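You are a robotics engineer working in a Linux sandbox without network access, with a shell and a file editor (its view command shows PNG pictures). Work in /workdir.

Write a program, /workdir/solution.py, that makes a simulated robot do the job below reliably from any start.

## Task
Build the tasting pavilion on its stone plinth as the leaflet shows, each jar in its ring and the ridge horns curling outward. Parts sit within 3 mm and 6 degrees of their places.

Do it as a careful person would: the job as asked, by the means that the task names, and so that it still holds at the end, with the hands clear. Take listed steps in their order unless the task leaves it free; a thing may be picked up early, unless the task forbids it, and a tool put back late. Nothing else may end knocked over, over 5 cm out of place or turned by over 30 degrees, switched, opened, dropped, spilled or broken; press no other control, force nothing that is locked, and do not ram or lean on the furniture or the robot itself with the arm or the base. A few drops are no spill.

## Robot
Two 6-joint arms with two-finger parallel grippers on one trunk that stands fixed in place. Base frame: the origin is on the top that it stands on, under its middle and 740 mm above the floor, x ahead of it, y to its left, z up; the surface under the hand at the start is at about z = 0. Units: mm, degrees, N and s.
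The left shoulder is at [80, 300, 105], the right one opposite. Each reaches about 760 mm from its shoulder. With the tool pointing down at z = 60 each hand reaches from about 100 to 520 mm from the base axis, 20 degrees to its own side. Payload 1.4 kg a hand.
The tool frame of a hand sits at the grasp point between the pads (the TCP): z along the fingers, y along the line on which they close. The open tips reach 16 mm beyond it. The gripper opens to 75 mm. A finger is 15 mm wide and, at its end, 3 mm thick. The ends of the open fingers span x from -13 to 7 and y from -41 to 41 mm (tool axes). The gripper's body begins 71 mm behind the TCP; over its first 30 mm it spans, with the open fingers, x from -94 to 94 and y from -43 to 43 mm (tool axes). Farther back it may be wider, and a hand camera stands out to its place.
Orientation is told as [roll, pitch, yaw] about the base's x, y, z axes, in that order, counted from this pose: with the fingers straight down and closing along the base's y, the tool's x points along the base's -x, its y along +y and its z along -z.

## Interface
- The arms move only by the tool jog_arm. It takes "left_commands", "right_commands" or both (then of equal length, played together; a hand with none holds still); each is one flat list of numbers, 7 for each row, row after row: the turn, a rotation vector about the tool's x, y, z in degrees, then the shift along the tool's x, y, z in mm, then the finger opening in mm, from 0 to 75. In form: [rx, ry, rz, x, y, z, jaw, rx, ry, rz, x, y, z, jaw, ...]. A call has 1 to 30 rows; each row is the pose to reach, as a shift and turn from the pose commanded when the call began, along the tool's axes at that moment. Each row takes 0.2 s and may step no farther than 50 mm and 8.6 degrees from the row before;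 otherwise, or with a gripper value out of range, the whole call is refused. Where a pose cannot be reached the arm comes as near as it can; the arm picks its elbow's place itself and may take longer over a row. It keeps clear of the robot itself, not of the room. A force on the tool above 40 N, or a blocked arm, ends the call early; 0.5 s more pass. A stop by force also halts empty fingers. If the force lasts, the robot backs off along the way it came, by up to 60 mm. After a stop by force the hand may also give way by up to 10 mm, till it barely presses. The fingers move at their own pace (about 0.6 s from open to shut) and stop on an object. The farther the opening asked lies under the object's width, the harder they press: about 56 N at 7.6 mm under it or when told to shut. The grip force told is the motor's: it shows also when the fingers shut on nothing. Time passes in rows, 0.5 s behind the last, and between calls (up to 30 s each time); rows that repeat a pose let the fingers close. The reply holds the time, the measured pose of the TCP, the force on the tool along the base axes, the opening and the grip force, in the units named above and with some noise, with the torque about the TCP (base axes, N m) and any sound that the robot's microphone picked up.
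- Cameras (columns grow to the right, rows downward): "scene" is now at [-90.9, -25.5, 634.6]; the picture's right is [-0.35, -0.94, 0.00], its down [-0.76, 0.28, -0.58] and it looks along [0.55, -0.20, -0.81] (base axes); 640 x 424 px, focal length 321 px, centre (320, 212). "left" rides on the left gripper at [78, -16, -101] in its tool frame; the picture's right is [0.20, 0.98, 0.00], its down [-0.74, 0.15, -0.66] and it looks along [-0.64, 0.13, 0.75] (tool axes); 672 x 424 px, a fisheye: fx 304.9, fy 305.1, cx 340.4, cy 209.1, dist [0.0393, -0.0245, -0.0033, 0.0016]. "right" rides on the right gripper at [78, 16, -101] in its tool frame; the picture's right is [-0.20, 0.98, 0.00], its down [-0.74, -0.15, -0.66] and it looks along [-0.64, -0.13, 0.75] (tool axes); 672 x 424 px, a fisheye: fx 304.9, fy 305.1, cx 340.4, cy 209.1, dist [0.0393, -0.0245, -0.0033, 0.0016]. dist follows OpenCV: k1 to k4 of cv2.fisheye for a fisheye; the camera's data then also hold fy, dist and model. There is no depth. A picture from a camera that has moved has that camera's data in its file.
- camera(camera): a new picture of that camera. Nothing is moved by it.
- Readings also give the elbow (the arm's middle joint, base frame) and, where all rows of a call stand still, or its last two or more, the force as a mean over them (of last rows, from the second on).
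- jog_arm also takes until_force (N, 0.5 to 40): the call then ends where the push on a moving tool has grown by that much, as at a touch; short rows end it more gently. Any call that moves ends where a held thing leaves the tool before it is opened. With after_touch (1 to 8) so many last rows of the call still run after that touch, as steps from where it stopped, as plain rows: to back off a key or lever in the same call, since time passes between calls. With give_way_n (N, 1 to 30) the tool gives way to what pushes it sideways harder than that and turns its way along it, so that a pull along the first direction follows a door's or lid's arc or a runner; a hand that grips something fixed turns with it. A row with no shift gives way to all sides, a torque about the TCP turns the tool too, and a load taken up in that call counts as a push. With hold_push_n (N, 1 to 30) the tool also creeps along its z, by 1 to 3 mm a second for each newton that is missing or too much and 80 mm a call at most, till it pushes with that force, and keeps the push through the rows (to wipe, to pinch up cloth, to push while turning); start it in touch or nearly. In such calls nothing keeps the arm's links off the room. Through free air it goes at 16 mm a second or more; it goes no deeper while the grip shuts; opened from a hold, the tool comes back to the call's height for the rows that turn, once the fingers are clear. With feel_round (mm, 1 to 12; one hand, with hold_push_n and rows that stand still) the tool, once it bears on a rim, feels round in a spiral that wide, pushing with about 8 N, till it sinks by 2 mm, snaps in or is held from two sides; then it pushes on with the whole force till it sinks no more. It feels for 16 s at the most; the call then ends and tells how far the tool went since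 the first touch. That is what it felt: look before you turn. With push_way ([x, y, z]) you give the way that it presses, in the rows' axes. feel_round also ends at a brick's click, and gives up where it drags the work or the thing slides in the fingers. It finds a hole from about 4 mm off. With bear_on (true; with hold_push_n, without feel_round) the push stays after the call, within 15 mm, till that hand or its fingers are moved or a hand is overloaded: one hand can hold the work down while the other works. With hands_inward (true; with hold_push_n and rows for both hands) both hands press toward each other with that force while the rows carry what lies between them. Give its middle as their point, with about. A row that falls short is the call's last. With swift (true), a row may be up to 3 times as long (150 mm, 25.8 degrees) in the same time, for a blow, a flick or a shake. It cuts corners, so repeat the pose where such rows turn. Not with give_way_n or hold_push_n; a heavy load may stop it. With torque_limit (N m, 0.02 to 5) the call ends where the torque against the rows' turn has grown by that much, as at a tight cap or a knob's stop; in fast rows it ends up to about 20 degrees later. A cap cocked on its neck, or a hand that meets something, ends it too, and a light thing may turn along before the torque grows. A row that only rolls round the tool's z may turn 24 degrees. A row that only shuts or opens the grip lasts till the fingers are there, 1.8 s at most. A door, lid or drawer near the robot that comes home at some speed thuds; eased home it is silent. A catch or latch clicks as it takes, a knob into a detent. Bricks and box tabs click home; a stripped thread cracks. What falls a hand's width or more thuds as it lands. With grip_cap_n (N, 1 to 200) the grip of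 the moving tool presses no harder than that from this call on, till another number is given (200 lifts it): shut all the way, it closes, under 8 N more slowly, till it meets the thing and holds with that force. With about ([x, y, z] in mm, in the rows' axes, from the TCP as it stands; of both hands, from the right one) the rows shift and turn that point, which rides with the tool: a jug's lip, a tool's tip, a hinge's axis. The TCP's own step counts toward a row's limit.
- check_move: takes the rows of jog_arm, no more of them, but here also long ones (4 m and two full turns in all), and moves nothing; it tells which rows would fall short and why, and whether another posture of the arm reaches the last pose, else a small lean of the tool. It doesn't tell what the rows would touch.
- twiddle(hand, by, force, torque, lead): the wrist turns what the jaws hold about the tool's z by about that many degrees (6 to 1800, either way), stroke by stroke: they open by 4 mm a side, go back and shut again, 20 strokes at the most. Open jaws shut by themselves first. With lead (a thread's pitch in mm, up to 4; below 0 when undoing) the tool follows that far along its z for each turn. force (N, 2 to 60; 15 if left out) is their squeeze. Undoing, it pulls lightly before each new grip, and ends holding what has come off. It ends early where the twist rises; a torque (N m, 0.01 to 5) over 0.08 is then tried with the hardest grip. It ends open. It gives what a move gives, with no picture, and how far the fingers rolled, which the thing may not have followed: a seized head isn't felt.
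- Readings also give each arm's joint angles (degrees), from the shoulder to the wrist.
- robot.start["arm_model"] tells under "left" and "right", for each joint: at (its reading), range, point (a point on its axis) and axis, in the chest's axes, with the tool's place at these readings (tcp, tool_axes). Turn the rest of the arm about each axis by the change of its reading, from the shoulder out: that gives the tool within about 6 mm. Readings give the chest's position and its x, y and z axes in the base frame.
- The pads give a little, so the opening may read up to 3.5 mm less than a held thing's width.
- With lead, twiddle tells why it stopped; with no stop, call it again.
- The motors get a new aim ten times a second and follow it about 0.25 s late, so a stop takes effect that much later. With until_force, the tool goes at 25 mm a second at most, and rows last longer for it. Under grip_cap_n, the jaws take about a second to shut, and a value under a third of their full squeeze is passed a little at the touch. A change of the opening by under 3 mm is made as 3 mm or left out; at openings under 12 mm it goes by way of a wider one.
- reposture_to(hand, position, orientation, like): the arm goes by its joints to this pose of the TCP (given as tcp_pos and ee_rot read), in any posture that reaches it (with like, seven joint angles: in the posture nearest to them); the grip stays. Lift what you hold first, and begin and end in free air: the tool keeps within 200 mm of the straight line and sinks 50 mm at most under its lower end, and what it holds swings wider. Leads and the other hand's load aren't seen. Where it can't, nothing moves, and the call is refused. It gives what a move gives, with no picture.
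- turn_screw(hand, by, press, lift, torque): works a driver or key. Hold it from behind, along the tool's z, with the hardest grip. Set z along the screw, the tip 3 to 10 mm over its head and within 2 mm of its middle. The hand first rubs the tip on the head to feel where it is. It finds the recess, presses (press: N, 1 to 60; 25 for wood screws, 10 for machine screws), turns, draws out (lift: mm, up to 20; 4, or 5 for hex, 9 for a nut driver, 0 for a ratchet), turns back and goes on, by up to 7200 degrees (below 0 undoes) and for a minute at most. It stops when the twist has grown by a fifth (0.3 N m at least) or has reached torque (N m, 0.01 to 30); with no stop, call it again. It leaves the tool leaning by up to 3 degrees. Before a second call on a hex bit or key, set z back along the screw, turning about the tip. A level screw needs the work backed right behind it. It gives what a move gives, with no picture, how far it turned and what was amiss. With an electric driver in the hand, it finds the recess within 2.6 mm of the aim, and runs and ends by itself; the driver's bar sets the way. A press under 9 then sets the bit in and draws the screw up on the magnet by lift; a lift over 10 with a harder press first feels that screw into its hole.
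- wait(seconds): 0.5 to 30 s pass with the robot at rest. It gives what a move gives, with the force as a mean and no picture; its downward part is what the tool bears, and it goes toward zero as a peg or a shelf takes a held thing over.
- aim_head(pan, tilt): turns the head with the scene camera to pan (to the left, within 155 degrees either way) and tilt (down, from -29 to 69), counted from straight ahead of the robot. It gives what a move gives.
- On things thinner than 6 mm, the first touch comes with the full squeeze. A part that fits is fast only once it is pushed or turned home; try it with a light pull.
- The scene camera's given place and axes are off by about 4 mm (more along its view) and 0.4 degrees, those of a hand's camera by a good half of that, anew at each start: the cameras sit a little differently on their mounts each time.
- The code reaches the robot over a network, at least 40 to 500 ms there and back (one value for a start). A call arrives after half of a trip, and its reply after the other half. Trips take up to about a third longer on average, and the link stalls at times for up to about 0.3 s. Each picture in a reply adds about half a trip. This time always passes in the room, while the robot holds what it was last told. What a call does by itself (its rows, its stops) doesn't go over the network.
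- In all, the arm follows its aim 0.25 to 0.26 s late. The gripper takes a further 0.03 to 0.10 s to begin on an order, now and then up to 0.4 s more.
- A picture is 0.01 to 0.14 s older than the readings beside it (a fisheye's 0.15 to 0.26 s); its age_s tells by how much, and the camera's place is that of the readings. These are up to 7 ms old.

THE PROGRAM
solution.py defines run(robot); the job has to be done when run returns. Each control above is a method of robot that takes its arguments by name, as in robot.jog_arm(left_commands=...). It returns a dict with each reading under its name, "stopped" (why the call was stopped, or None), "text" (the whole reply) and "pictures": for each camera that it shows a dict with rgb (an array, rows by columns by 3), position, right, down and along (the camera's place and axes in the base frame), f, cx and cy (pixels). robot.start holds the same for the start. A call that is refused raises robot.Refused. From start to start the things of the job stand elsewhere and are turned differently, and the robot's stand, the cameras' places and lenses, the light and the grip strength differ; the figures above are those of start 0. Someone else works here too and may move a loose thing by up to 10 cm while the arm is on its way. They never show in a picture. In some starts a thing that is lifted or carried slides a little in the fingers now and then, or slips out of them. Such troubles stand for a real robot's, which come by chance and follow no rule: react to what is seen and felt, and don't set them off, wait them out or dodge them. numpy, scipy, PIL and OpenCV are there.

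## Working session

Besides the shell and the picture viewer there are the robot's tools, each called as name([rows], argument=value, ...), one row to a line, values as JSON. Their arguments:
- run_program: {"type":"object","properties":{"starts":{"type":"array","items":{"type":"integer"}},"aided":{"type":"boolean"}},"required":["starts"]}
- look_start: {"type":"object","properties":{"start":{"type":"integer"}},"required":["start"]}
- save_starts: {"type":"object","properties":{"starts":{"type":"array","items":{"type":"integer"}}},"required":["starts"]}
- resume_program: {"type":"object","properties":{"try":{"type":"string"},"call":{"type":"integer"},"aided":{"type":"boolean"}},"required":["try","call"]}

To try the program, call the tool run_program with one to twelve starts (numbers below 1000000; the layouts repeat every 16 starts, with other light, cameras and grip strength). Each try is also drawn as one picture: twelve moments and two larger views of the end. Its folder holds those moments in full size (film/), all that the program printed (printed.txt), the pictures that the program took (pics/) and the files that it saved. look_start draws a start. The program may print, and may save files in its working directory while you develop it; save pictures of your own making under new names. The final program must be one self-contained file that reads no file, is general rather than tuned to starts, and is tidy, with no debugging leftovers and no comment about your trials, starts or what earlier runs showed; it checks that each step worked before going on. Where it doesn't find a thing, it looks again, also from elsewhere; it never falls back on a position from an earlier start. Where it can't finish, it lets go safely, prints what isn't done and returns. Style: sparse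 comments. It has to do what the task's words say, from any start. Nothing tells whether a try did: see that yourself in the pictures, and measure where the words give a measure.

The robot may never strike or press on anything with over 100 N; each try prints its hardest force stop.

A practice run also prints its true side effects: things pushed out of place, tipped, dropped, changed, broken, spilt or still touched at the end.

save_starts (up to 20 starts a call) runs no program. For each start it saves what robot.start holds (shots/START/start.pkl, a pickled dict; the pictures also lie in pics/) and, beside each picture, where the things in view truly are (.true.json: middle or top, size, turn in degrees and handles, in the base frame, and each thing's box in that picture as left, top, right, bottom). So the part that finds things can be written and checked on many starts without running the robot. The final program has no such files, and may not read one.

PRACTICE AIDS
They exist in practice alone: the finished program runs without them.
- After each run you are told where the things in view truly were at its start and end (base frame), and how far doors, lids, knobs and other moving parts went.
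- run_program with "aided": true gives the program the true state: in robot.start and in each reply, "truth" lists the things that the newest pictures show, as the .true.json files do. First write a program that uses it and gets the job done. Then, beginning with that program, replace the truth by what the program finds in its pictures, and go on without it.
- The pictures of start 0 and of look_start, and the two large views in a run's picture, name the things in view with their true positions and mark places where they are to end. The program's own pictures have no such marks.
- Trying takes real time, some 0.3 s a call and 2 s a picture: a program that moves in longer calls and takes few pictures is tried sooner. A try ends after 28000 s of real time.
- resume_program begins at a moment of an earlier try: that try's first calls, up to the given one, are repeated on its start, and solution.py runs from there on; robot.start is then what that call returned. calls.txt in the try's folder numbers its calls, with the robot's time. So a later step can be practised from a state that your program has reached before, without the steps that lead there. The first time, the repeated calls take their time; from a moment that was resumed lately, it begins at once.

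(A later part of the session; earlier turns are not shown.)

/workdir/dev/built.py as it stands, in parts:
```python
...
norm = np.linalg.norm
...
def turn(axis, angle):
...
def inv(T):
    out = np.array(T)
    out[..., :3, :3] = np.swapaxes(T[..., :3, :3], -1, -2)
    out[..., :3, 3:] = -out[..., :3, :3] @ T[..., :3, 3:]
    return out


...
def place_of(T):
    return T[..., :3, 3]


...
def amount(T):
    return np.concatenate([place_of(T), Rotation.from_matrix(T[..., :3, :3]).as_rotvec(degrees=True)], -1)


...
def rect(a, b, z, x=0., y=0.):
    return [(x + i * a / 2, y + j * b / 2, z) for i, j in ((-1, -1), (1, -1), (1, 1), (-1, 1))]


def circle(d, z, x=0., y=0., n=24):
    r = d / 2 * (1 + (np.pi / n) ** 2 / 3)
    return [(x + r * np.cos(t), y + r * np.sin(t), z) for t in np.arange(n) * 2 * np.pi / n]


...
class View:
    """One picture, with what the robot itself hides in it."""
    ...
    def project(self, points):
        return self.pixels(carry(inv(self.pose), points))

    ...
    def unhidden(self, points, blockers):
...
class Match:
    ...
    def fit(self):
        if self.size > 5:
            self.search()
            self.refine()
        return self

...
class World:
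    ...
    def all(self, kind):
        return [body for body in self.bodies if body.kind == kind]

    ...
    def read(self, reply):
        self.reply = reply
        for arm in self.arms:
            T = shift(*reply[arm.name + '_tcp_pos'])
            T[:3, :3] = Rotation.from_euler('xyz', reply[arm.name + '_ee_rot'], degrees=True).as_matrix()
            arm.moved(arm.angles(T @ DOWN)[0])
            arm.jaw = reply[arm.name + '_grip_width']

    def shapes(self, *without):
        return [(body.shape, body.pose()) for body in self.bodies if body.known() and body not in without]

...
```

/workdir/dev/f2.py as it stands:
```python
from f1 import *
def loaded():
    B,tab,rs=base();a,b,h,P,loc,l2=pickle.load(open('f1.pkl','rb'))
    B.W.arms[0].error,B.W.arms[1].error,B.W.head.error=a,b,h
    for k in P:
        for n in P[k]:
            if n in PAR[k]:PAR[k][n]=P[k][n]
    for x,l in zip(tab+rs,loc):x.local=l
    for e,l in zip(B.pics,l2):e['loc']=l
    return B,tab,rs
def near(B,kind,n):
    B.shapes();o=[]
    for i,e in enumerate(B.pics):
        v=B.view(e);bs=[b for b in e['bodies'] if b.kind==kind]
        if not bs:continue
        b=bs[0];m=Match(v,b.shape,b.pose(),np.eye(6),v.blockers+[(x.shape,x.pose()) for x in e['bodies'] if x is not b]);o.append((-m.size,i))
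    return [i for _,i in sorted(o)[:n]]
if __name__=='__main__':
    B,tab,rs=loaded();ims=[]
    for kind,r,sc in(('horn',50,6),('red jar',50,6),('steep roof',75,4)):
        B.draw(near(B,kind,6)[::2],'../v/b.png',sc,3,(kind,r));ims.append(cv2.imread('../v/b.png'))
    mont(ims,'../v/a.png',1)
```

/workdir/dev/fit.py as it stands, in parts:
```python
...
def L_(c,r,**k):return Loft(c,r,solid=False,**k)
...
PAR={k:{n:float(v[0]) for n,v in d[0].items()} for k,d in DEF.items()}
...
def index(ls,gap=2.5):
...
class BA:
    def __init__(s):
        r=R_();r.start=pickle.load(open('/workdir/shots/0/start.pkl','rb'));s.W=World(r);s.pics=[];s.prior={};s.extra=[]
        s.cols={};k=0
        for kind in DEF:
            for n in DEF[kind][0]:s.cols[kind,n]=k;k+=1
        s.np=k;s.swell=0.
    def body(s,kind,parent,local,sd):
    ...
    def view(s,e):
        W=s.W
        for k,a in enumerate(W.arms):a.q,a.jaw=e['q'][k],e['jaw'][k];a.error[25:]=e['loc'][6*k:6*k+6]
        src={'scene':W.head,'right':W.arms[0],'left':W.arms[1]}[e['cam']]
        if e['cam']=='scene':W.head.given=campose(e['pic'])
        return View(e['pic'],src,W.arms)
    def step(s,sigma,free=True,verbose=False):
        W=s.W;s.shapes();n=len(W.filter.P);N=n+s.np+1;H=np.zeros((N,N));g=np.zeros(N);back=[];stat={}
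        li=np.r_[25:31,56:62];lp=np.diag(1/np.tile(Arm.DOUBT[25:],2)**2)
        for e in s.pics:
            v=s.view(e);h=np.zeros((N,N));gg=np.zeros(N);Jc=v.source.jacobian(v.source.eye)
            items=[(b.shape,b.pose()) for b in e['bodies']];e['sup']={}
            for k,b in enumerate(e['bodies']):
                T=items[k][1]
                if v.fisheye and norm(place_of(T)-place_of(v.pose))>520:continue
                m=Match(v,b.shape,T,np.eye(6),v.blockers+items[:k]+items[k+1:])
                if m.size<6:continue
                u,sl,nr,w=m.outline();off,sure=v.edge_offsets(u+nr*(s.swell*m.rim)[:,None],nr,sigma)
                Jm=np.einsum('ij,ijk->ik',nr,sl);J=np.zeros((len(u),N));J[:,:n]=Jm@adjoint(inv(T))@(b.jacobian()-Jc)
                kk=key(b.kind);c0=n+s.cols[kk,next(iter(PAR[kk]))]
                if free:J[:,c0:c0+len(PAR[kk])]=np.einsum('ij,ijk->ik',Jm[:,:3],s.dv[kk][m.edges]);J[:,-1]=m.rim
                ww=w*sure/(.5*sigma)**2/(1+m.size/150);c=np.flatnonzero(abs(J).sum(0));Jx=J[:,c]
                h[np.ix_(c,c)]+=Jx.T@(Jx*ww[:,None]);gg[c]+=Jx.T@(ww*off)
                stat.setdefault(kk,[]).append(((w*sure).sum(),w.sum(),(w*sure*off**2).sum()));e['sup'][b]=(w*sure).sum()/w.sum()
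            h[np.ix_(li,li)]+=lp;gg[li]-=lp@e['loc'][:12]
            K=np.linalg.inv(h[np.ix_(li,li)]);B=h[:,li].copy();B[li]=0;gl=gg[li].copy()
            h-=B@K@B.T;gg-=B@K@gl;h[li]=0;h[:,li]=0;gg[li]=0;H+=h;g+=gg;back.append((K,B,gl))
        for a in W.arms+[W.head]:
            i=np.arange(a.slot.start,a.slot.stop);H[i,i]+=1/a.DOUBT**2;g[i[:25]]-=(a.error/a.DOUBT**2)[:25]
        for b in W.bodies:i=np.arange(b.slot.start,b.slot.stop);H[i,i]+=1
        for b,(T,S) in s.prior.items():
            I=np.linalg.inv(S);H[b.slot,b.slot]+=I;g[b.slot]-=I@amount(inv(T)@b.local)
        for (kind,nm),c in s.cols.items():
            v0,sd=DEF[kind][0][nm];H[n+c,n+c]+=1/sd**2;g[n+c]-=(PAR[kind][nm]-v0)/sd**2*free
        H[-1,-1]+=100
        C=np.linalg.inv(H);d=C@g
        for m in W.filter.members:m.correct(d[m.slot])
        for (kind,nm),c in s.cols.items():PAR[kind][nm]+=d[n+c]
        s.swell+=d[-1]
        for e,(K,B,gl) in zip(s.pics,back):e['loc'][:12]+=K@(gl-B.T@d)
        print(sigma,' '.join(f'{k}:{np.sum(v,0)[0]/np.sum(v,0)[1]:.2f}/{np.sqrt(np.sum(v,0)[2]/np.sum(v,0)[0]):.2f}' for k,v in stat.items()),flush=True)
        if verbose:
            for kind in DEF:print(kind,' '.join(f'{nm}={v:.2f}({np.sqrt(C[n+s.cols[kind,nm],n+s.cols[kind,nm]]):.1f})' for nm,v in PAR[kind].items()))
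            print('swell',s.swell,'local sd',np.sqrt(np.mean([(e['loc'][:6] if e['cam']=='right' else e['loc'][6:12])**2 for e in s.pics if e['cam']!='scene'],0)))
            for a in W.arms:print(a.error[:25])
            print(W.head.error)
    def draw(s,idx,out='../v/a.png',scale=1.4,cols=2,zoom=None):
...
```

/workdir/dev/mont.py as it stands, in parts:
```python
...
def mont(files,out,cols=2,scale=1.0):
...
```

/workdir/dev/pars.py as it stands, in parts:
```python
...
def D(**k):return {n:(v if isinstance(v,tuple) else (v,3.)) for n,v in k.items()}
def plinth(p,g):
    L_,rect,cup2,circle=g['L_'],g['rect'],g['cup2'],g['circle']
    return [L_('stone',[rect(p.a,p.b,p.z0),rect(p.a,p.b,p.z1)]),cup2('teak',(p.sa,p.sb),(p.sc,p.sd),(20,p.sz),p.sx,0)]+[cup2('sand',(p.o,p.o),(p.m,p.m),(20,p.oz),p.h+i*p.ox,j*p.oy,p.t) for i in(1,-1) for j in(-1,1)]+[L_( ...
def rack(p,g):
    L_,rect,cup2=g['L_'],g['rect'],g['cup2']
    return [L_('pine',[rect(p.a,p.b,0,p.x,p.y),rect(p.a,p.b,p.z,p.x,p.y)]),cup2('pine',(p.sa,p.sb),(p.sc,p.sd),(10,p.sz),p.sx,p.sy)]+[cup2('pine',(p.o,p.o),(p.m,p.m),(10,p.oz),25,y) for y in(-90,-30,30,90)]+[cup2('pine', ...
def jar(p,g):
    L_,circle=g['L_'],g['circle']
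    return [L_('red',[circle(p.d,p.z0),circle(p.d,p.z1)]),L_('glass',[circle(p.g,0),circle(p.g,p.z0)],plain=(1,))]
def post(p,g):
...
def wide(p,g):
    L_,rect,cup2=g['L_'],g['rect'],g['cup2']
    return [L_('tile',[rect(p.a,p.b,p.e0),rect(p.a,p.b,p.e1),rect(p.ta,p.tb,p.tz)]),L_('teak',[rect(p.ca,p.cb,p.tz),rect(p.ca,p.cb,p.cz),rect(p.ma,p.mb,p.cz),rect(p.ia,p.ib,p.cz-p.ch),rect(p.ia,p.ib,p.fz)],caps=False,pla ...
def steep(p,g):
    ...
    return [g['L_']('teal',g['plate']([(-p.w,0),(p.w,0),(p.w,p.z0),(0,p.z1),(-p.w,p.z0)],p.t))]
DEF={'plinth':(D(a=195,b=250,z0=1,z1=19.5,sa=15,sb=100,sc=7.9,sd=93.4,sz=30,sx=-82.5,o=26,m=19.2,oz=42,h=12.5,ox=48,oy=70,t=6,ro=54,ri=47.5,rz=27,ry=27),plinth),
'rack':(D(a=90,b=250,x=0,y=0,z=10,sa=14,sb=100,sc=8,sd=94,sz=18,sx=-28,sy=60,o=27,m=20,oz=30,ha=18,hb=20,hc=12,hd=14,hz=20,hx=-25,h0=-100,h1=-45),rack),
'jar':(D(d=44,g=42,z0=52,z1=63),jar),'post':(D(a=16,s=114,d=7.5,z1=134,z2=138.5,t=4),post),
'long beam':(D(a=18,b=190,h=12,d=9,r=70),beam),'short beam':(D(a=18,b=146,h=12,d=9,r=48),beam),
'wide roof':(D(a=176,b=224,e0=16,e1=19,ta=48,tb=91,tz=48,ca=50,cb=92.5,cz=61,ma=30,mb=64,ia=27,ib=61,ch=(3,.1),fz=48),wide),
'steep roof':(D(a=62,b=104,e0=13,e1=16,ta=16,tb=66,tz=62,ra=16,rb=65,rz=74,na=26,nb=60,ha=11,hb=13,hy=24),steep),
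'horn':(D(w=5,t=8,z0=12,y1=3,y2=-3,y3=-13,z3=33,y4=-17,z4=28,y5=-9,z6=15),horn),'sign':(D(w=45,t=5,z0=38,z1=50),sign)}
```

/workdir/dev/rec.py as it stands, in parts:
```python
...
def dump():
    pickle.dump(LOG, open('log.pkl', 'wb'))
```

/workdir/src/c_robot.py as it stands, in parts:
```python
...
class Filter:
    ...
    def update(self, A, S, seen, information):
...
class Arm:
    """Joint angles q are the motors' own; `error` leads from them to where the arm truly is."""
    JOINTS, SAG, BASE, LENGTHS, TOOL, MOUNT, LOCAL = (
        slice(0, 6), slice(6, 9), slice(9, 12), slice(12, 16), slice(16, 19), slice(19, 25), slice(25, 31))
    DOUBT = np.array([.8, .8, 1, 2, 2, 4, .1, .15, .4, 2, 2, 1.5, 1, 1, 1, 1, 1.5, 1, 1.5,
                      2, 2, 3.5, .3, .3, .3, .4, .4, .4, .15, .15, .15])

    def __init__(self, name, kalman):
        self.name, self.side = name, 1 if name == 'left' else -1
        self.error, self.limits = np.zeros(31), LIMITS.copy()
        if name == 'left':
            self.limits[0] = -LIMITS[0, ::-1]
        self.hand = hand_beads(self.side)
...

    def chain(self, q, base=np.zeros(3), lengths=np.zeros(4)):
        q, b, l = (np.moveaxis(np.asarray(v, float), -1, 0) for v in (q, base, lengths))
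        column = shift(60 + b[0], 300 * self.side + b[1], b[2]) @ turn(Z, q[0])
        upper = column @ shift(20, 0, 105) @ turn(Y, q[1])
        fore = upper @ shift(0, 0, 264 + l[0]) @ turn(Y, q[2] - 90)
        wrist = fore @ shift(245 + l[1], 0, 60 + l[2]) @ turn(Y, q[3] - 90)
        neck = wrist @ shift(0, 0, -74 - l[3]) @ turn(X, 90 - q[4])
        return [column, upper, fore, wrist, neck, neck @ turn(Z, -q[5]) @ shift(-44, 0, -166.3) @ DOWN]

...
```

```bash
cd /workdir && cat > dev/ed.py <<'E'
def sub(f,a,b,n=1):
    f='/workdir/'+f;s=open(f).read();assert s.count(a)>=1,(f,a);open(f,'w').write(s.replace(a,b,n))
def cut(f,a,b,new):
    f='/workdir/'+f;s=open(f).read();i=s.index(a);j=s.index(b,i) if b else len(s);open(f,'w').write(s[:i]+new+s[j:])
E
cd dev && python - <<'E'
from ed import *
f='src/c_robot.py'
sub(f,"slice(9, 12), slice(12, 16), slice(16, 19)","slice(9, 14), slice(14, 16), slice(16, 19)")
sub(f,"[.8, .8, 1, 2, 2, 4, .1, .15, .4, 2, 2, 1.5, 1, 1, 1, 1, 1.5, 1, 1.5,","[.8, .8, 1, 2, 2, 4, .1, .15, .4, 4, 4, 2, .35, .35, .5, .5, 1.5, 1, 1.5,")
sub(f,"base=np.zeros(3), lengths=np.zeros(4)","base=np.zeros(5), lengths=np.zeros(2)")
sub(f,"b[2]) @ turn(Z, q[0])","b[2]) @ turn(X, b[3]) @ turn(Y, b[4]) @ turn(Z, q[0])")
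sub(f,"60 + l[2])","60)")
sub(f,"-74 - l[3])","-74)")
sub('dev/fit.py',"N=n+s.np+1","N=n+s.np+11")
sub('dev/fit.py',"J[:,-1]=m.rim","""J[:,-1]=m.rim
                if free and v.fisheye and s.intr:
                    k0=-11+5*(e['cam']=='left');d=u-v.centre;r2=(d**2).sum(1)[:,None]/305**2
                    J[:,k0:k0+5]=np.c_[nr,nr*d/305,(nr*d*r2).sum(1)/305]""")
sub('dev/fit.py',"H[-1,-1]+=100","H[-1,-1]+=100;i=np.arange(N-11,N-1);H[i,i]+=1/9;g[i]-=s.K/9")
sub('dev/fit.py',"s.swell+=d[-1]","s.swell+=d[-1];s.K+=d[-11:-1]")
sub('dev/fit.py',"s.swell=0.","s.swell=0.;s.K=np.zeros(10);s.intr=False")
sub('dev/fit.py',"        return View(e['pic'],src,W.arms)","""        v=View(e['pic'],src,W.arms)
        if v.fisheye:k=s.K[5*(e['cam']=='left'):][:5];v.centre=v.centre+k[:2];v.focal=v.focal+k[2:4];v.dist=np.array(v.dist)+[k[4]/305,0,0,0]
        return v""")
sub('dev/fit.py',"print(W.head.error)","print(W.head.error,'K',s.K)")
sub('dev/pars.py',"p.e0),rect(p.a,p.b,p.e1),rect(p.ta,p.tb,p.tz)]),L_('teak',[rect(p.ca","p.e0),rect(p.a,p.b,p.e1),rect(p.ca,p.cb,p.tz)]),L_('teak',[rect(p.ca")
sub('dev/pars.py',"e0=16,e1=19,ta=48,tb=91,tz=48","e0=21,e1=24,tz=46")
E
cat > f3.py <<'E'
from f2 import *
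B,tab,rs=loaded()
B.pics=[e for e in B.pics if not(e['name'].startswith('003') and int(e['name'][4:])>=71)]
for a in B.W.arms:a.error[12:16]=0
PAR['wide roof'].update(e0=21,e1=24);PAR['rack'].update(sa=15,sc=8);PAR['steep roof'].update(ha=12,hb=12)
for sg in(2,1.5,1.2,1,1,.8,.8):B.step(sg)
B.step(.8,verbose=True)
for b in tab+rs[:1]:print(b.kind,amount(inv(B.prior[b][0])@b.local))
B.intr=True
for sg in(1,1,.8,.8):B.step(sg)
B.step(.8,verbose=True)
for b in tab+rs[:1]:print(b.kind,amount(inv(B.prior[b][0])@b.local))
B.draw(near(B,'wide roof',12)[::3],'../v/a.png',3,2,('wide roof',150))
E
python f3.py | tail -n +8 | cut -c1-330 | sed 's/([0-9.]*)//g'
```

```text
0.8 jar:0.71/0.41 long beam:0.77/0.20 plinth:0.72/0.33 short beam:0.76/0.25 steep roof:0.72/0.33 wide roof:0.74/0.35 rack:0.73/0.30 post:0.67/0.32 horn:0.70/0.33 sign:0.74/0.32
plinth a=194.55 b=249.54 z0=2.94 z1=19.12 sa=15.10 sb=100.01 sc=7.79 sd=93.17 sz=30.12 sx=-82.38 o=26.20 m=19.33 oz=42.12 h=12.53 ox=47.98 oy=69.95 t=5.72 ro=53.67 ri=47.27 rz=27.02 ry=26.99
rack a=89.37 b=249.25 x=0.13 y=0.04 z=8.65 sa=13.83 sb=102.58 sc=13.26 sd=94.30 sz=18.01 sx=-25.82 sy=59.97 o=30.19 m=19.86 oz=29.92 ha=20.19 hb=20.27 hc=11.57 hd=11.65 hz=20.90 hx=-24.94 h0=-99.94 h1=-44.98
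jar d=44.21 g=44.28 z0=47.41 z1=60.66
post a=16.15 s=114.94 d=7.95 z1=134.34 z2=138.45 t=3.37
long beam a=17.96 b=190.03 h=11.81 d=8.84 r=70.12
short beam a=18.03 b=145.65 h=11.70 d=8.86 r=47.99
wide roof a=176.80 b=224.61 e0=22.60 e1=23.17 tz=45.19 ca=50.30 cb=92.25 cz=59.94 ma=29.85 mb=63.62 ia=27.18 ib=61.34 ch=3.02 fz=45.64
steep roof a=61.69 b=103.96 e0=10.33 e1=13.53 ta=15.93 tb=66.40 tz=59.79 ra=15.86 rb=64.10 rz=72.47 na=26.56 nb=59.18 ha=9.98 hb=11.48 hy=24.02
horn w=6.46 t=8.05 z0=12.30 y1=6.36 y2=-0.89 y3=-9.57 z3=33.16 y4=-16.66 z4=31.59 y5=-8.69 z6=13.43
sign w=44.94 t=5.05 z0=37.55 z1=49.67
swell -0.13689089906722876 local sd [0.47 0.52 0.42 0.15 0.16 0.11]
[-0.5  -0.32  0.73  0.6  -0.7  -4.    0.04 -0.03  0.6   6.11  3.41 -1.59 -0.06 -0.38 -0.11  0.26 -0.52  0.43  0.2   0.61  0.71  4.1  -0.07  0.06 -0.04]
[-0.11  0.25 -0.09 -0.08 -0.15  1.59  0.04  0.07  0.34  3.17 -0.9  -0.41  0.13 -0.82  0.24  0.15 -0.66 -0.11 -0.27 -0.77  1.13  1.48  0.01  0.1   0.15]
[ 3.59  3.21 -0.21 -0.3  -0.29 -0.07] K [0. 0. 0. 0. 0. 0. 0. 0. 0. 0.]
green jar [ 0.32 -0.51  0.25  0.03 -0.1   0.  ]
long beam [-0.18 -0.53  0.13  0.01  0.01  0.05]
long beam [-0.52  0.41 -0.11  0.03  0.02 -0.46]
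plinth [ 0.36  0.18 -0.5   0.05  0.19 -0.05]
red jar [-0.3   0.08  0.63  0.04 -0.03 -0.  ]
short beam [ 0.31  0.1  -0.32  0.09 -0.02 -0.03]
short beam [ 0.34  0.64 -0.16 -0.04  0.   -0.07]
steep roof [ 0.14 -0.   -0.06  0.03 -0.02 -0.3 ]
wide roof [-0.07  0.15 -0.   -0.19  0.   -0.08]
rack [ 0.06 -0.4   0.15 -0.    0.06  0.06]
1 jar:0.74/0.42 long beam:0.78/0.21 plinth:0.74/0.34 short beam:0.77/0.26 steep roof:0.74/0.35 wide roof:0.76/0.31 rack:0.74/0.33 post:0.69/0.35 horn:0.72/0.36 sign:0.76/0.35
1 jar:0.74/0.42 long beam:0.78/0.21 plinth:0.74/0.34 short beam:0.77/0.27 steep roof:0.74/0.34 wide roof:0.76/0.30 rack:0.74/0.32 post:0.69/0.35 horn:0.72/0.36 sign:0.76/0.35
0.8 jar:0.71/0.42 long beam:0.77/0.20 plinth:0.72/0.33 short beam:0.76/0.25 steep roof:0.73/0.33 wide roof:0.75/0.30 rack:0.73/0.29 post:0.67/0.32 horn:0.70/0.33 sign:0.74/0.33
0.8 jar:0.71/0.41 long beam:0.77/0.19 plinth:0.73/0.33 short beam:0.76/0.25 steep roof:0.73/0.32 wide roof:0.75/0.28 rack:0.73/0.29 post:0.67/0.32 horn:0.70/0.33 sign:0.74/0.33
0.8 jar:0.71/0.41 long beam:0.77/0.19 plinth:0.72/0.33 short beam:0.76/0.25 steep roof:0.73/0.32 wide roof:0.75/0.27 rack:0.72/0.31 post:0.67/0.32 horn:0.70/0.33 sign:0.74/0.33
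plinth a=194.59 b=249.55 z0=2.88 z1=19.08 sa=15.11 sb=100.03 sc=7.80 sd=93.20 sz=30.12 sx=-82.40 o=26.20 m=19.34 oz=42.13 h=12.53 ox=47.98 oy=69.95 t=5.73 ro=53.66 ri=47.29 rz=27.05 ry=26.99
rack a=89.45 b=249.24 x=0.13 y=0.05 z=8.62 sa=13.68 sb=102.47 sc=13.31 sd=94.36 sz=17.89 sx=-25.75 sy=59.97 o=30.19 m=19.89 oz=29.94 ha=20.20 hb=20.26 hc=11.60 hd=11.70 hz=20.91 hx=-24.97 h0=-99.94 h1=-44.99
jar d=44.18 g=44.32 z0=47.25 z1=60.65
post a=16.13 s=115.07 d=7.93 z1=134.49 z2=138.58 t=3.38
long beam a=17.96 b=189.93 h=11.81 d=8.86 r=70.08
short beam a=18.03 b=145.62 h=11.69 d=8.84 r=47.98
wide roof a=176.57 b=224.50 e0=23.13 e1=23.30 tz=45.17 ca=50.28 cb=92.21 cz=59.96 ma=29.85 mb=63.62 ia=27.18 ib=61.40 ch=3.02 fz=45.65
steep roof a=61.78 b=103.93 e0=10.37 e1=13.27 ta=15.97 tb=66.48 tz=59.78 ra=15.84 rb=63.99 rz=72.42 na=26.54 nb=59.21 ha=14.07 hb=11.45 hy=23.99
horn w=6.50 t=8.04 z0=12.27 y1=6.43 y2=-0.83 y3=-9.50 z3=33.16 y4=-16.56 z4=31.58 y5=-8.60 z6=14.06
sign w=44.93 t=5.04 z0=37.46 z1=49.57
swell -0.12612615372362365 local sd [0.47 0.51 0.48 0.17 0.18 0.12]
[-0.48 -0.31  0.78  0.61 -0.69 -4.03  0.05 -0.05  0.63  5.97  3.36 -1.48 -0.06 -0.38 -0.04  0.33 -0.58  0.62  0.26  0.47  0.71  3.97 -0.04  0.11 -0.01]
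[-0.13  0.24 -0.04 -0.12 -0.15  1.57  0.05  0.07  0.33  3.29 -0.71 -0.3   0.11 -0.84  0.31  0.31 -0.7  -0.1  -0.33 -0.72  1.27  1.36  0.01  0.13  0.16]
[ 3.59  3.02 -0.43 -0.31 -0.28 -0.07] K [ 0.42 -0.13  0.33  0.13 -0.16  0.26  0.28  0.23 -0.24  0.1 ]
green jar [ 0.28 -0.48  0.24  0.04 -0.09  0.  ]
long beam [-0.13 -0.57  0.12  0.01  0.    0.03]
long beam [-0.48  0.36 -0.13  0.02  0.02 -0.48]
plinth [ 0.35  0.16 -0.5   0.07  0.18 -0.04]
red jar [-0.28  0.12  0.66  0.05 -0.04 -0.  ]
short beam [ 0.3   0.12 -0.32  0.08 -0.01 -0.06]
short beam [ 0.25  0.68 -0.17 -0.04 -0.   -0.09]
steep roof [ 0.16 -0.09 -0.06  0.03 -0.02 -0.3 ]
wide roof [-0.03  0.17 -0.   -0.18  0.04 -0.07]
rack [ 0.03 -0.36  0.16  0.01  0.07  0.05]
```

View /workdir/v/a.png

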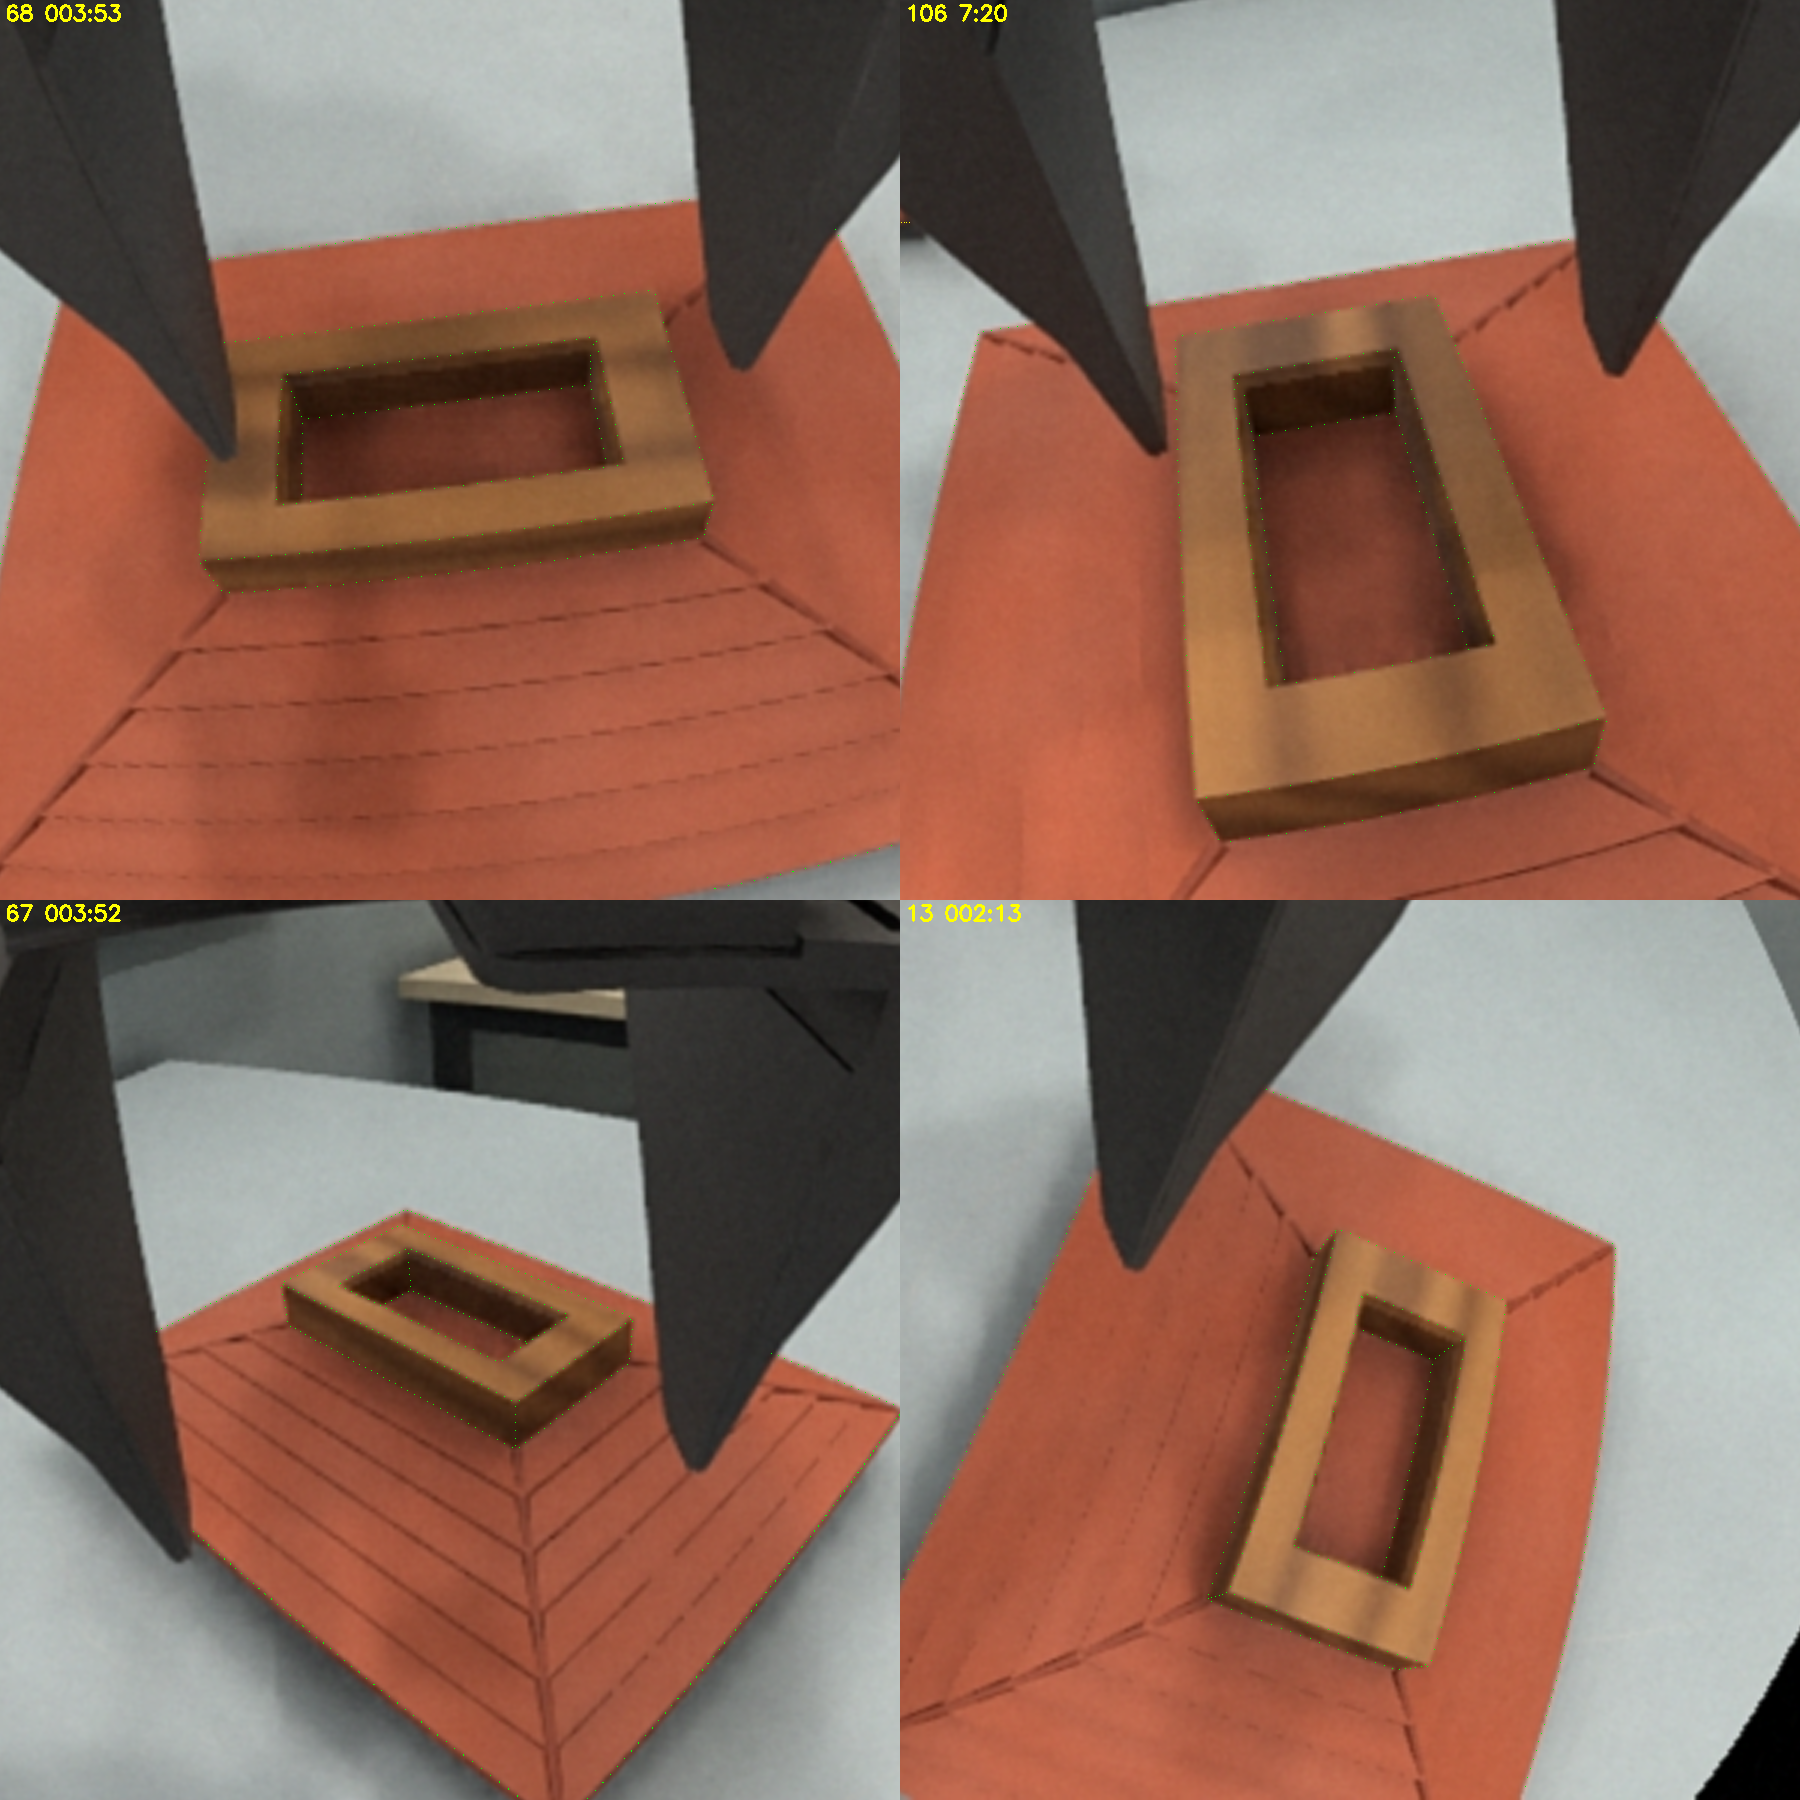

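```bash
cd /workdir/dev && cat > f6.py <<'E'
from f2 import *
B,tab,rs=loaded();B.shapes()
def zoomat(P,n=2,r=22,elev=None):
    o=[]
    for i,e in enumerate(B.pics):
        if e['cam']=='scene' or (e['name'].startswith('003') and int(e['name'][4:])>=71):continue
        v=B.view(e);d=place_of(v.pose)-P
        if v.unhidden(P[None]+[0,0,1],v.blockers)[0] and (elev is None or d[2]/norm(d)<elev):
            u=v.project(P[None])[0]
            if (u>60).all() and (u<[612,364]).all():o.append((norm(d),i,u,v))
    ims=[]
    for d,i,u,v in sorted(o,key=lambda t:t[0])[:n]:
        rr=int(r*305/d);x,y=u.astype(int);im=B.pics[i]['pic']['rgb'][max(y-rr,0):y+rr,max(x-rr,0):x+rr,::-1][::-1,::-1]
        ims.append(cv2.resize(((im/255.)**.7*255).astype(np.uint8),(450,450),interpolation=cv2.INTER_CUBIC))
    return ims
if __name__=='__main__':
    mont(zoomat(np.array([209.5,-175,15]),3,25)+zoomat(np.array([225,-87,8]),1,20)+zoomat(np.array([503,-306,35]),2,45,.55)+zoomat(np.array([581,-364,35]),2,45,.55),'../v/a.png',4)
E
python f6.py
```

```text
(no output)
```

View /workdir/v/a.png

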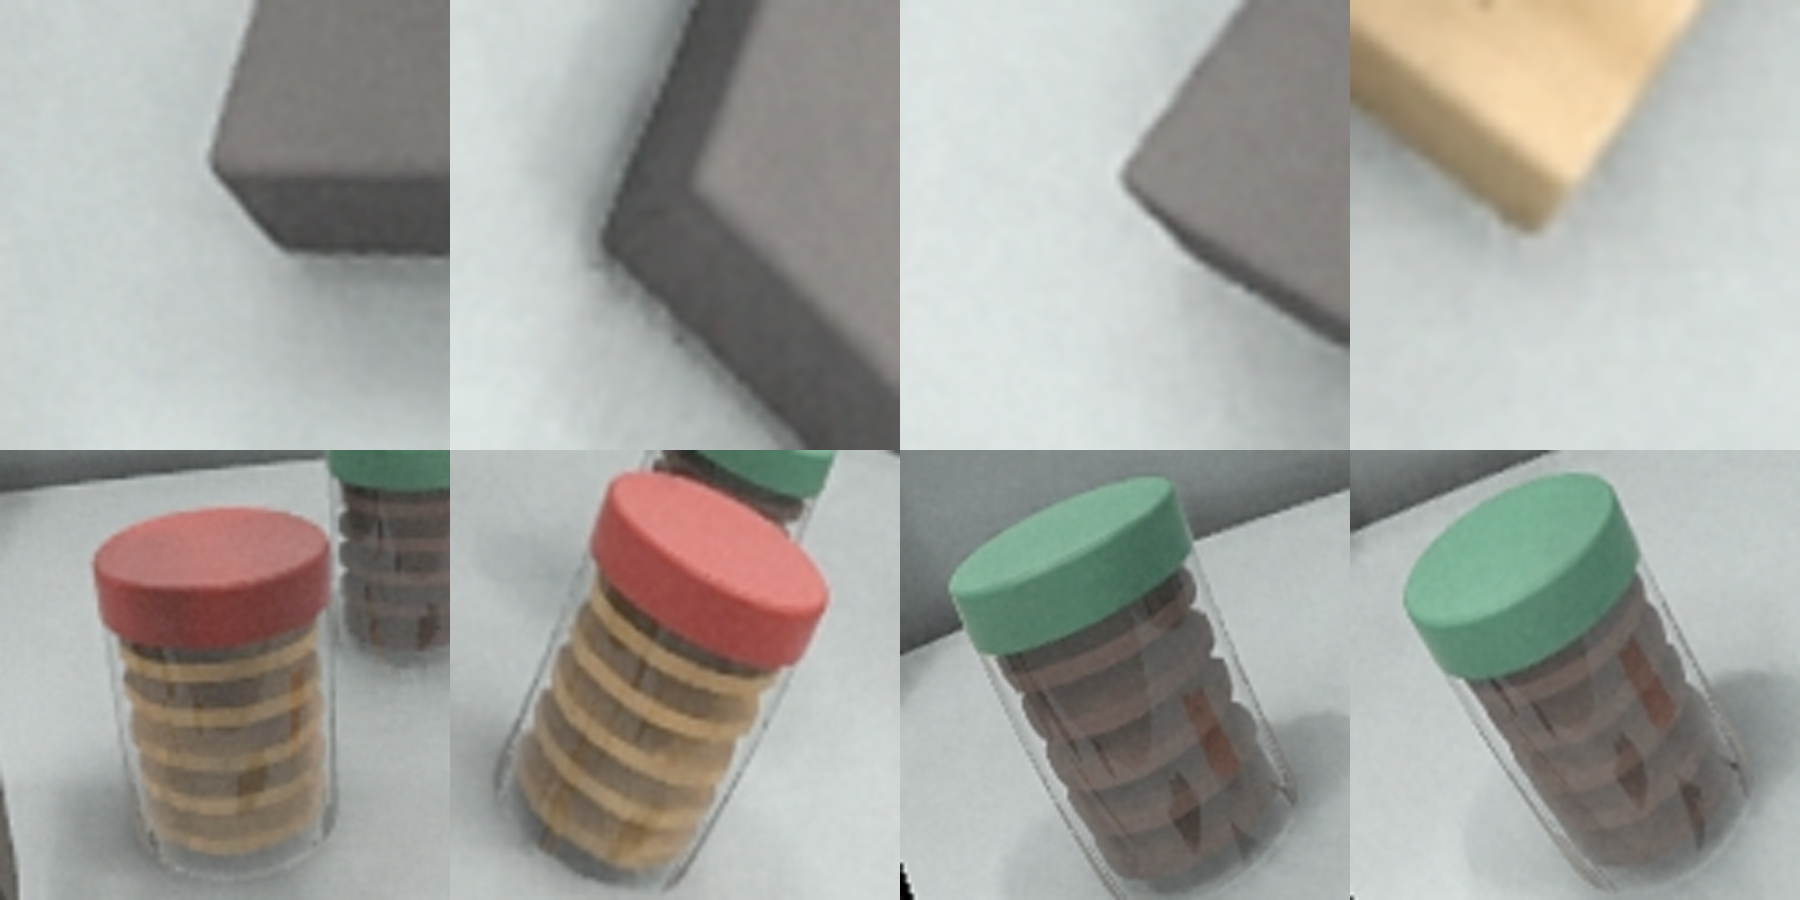

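```bash
cd /workdir/dev && python - <<'E'
from ed import *
f='dev/pars.py'
sub(f,"def plinth(p,g):","""def slab(g,c,a,b,h,r,k,lo,x=0,y=0):
    return g['L_'](c,[g['rect'](a-2*i,b-2*i,z,x,y) for i,z in((r,lo),(k*r,lo+k*r),(0,lo+r),(0,h-r),(k*r,h-k*r),(r,h))])
def plinth(p,g):""")
sub(f,"L_('stone',[rect(p.a,p.b,p.z0),rect(p.a,p.b,p.z1)])","slab(g,'stone',p.a,p.b,p.z1,p.r,.27,p.z0)")
sub(f,"z0=1,z1=19.5","z0=0,z1=20,r=2.5")
sub(f,"L_('pine',[rect(p.a,p.b,0,p.x,p.y),rect(p.a,p.b,p.z,p.x,p.y)])","slab(g,'pine',p.a,p.b,p.z,p.r,.27,p.z0)")
sub(f,"x=0,y=0,z=10,sa=14,sb=100,sc=8,sd=94,sz=18,sx=-28","z0=0,z=10,r=2,sa=15,sb=102,sc=(7.8,.05),sd=(93.2,.05),sz=18,sx=(-28,.03)")
sub(f,"[circle(p.d,p.z0),circle(p.d,p.z1)]","[circle(p.d,p.z0),circle(p.d,p.z1-p.r),circle(p.d-.54*p.r,p.z1-.27*p.r),circle(p.d-2*p.r,p.z1)]")
sub(f,"circle(p.g,0),","circle(p.g,p.f),")
sub(f,"d=44,g=42,z0=52,z1=63","d=44,g=44,z0=50,z1=62,r=1.5,f=1")
sub(f,"rect(p.a,p.b,p.e0),rect(p.a,p.b,p.e1),rect(p.ca","rect(p.a,p.b,p.e1-p.th),rect(p.a,p.b,p.e1),rect(p.ca")
sub(f,"e0=21,e1=24","th=(3,.05),e1=24")
sub(f,"ha=11,hb=13","ha=(11.6,.05),hb=(11.6,.05)")
E
cat > f3.py <<'E'
from f2 import *
B,tab,rs=loaded()
B.pics=[e for e in B.pics if not(e['name'].startswith('003') and int(e['name'][4:])>=71)]
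for a in B.W.arms:a.error[12:16]=0
for k in('plinth','rack','jar'):PAR[k]={n:float(v[0]) for n,v in DEF[k][0].items()}
PAR['rack'].update(o=30,ha=20,hb=20,hc=11.6,hd=11.6,hz=21)
PAR['wide roof'].update(e1=24.5);PAR['steep roof'].update(ha=11.6,hb=11.6)
for sg in(2,1.5,1.2,1,1,.8,.8,.8,.8):B.step(sg)
B.step(.8,verbose=True)
for b in tab+rs[:1]:print(b.kind,amount(inv(B.prior[b][0])@b.local))
pickle.dump((B.W.arms[0].error,B.W.arms[1].error,B.W.head.error,PAR,[b.local for b in tab+rs],[e['loc'] for e in B.pics]),open('f3.pkl','wb'))
E
python f3.py | tail -n +10 | cut -c1-330 | sed 's/([0-9.]*)//g'
```

```text
0.8 jar:0.72/0.42 long beam:0.77/0.19 plinth:0.73/0.32 short beam:0.76/0.24 steep roof:0.73/0.30 wide roof:0.74/0.33 rack:0.73/0.29 post:0.67/0.32 horn:0.70/0.34 sign:0.74/0.32
plinth a=194.61 b=249.50 z0=3.00 z1=19.26 r=0.21 sa=15.05 sb=99.97 sc=7.81 sd=93.21 sz=30.23 sx=-82.39 o=26.19 m=19.36 oz=42.23 h=12.51 ox=47.98 oy=69.94 t=5.65 ro=53.60 ri=47.33 rz=27.15 ry=26.99
rack a=89.39 b=249.28 z0=0.59 z=8.84 r=-0.24 sa=17.99 sb=102.09 sc=7.88 sd=93.22 sz=17.73 sx=-28.04 sy=59.99 o=30.13 m=19.90 oz=30.02 ha=20.12 hb=20.17 hc=11.64 hd=11.69 hz=21.00 hx=-24.99 h0=-99.93 h1=-44.98
jar d=43.94 g=44.31 z0=49.45 z1=62.61 r=-0.02 f=2.76
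post a=16.09 s=115.10 d=7.87 z1=134.49 z2=138.60 t=3.36
long beam a=17.93 b=189.82 h=11.77 d=8.82 r=70.02
short beam a=17.97 b=145.69 h=11.76 d=8.82 r=48.05
wide roof a=175.92 b=223.76 th=3.23 e1=24.74 tz=46.45 ca=50.12 cb=92.03 cz=61.22 ma=29.78 mb=63.53 ia=27.10 ib=61.27 ch=3.02 fz=46.97
steep roof a=61.55 b=103.82 e0=12.09 e1=15.26 ta=16.07 tb=66.53 tz=61.54 ra=15.94 rb=64.07 rz=74.19 na=19.14 nb=59.18 ha=11.66 hb=11.59 hy=24.11
horn w=6.47 t=8.01 z0=12.17 y1=6.41 y2=-0.80 y3=-9.50 z3=33.20 y4=-16.52 z4=31.64 y5=-8.57 z6=14.38
sign w=44.91 t=5.02 z0=37.83 z1=49.97
swell -0.09970057203636003 local sd [0.37 0.46 0.34 0.12 0.13 0.1 ]
[-0.48 -0.28  0.7   0.5  -0.68 -4.01  0.04 -0.01  0.58  6.39  3.43 -1.78 -0.13 -0.56 -0.14  0.02 -0.73  0.3  -0.23  0.68  0.52  3.97 -0.09  0.05 -0.04]
[-0.07  0.27 -0.14 -0.04 -0.13  1.58  0.04  0.07  0.32  2.9  -0.91 -0.96  0.12 -0.91  0.19  0.08 -0.66 -0.12 -0.25 -0.78  1.1   1.53  0.    0.1   0.14]
[ 3.71  5.78 -0.56 -0.08 -0.29 -0.08] K [0. 0. 0. 0. 0. 0. 0. 0. 0. 0.]
green jar [-0.07 -0.18  0.01 -0.02 -0.09 -0.  ]
long beam [ 0.01 -0.25  0.04  0.02  0.01  0.11]
long beam [-0.32  0.35  0.02 -0.03  0.02 -0.43]
plinth [ 0.56  0.06 -0.07 -0.05  0.01 -0.03]
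red jar [-0.34  0.48 -0.01  0.    0.01 -0.  ]
short beam [ 0.25 -0.07 -0.01  0.02 -0.01  0.  ]
short beam [ 0.01  0.48 -0.02 -0.01  0.   -0.02]
steep roof [ 0.21 -0.23  0.01  0.04 -0.   -0.35]
wide roof [-0.34  0.13  0.    0.01 -0.05 -0.18]
rack [ 0.04 -0.51  0.03 -0.02  0.01  0.13]
```

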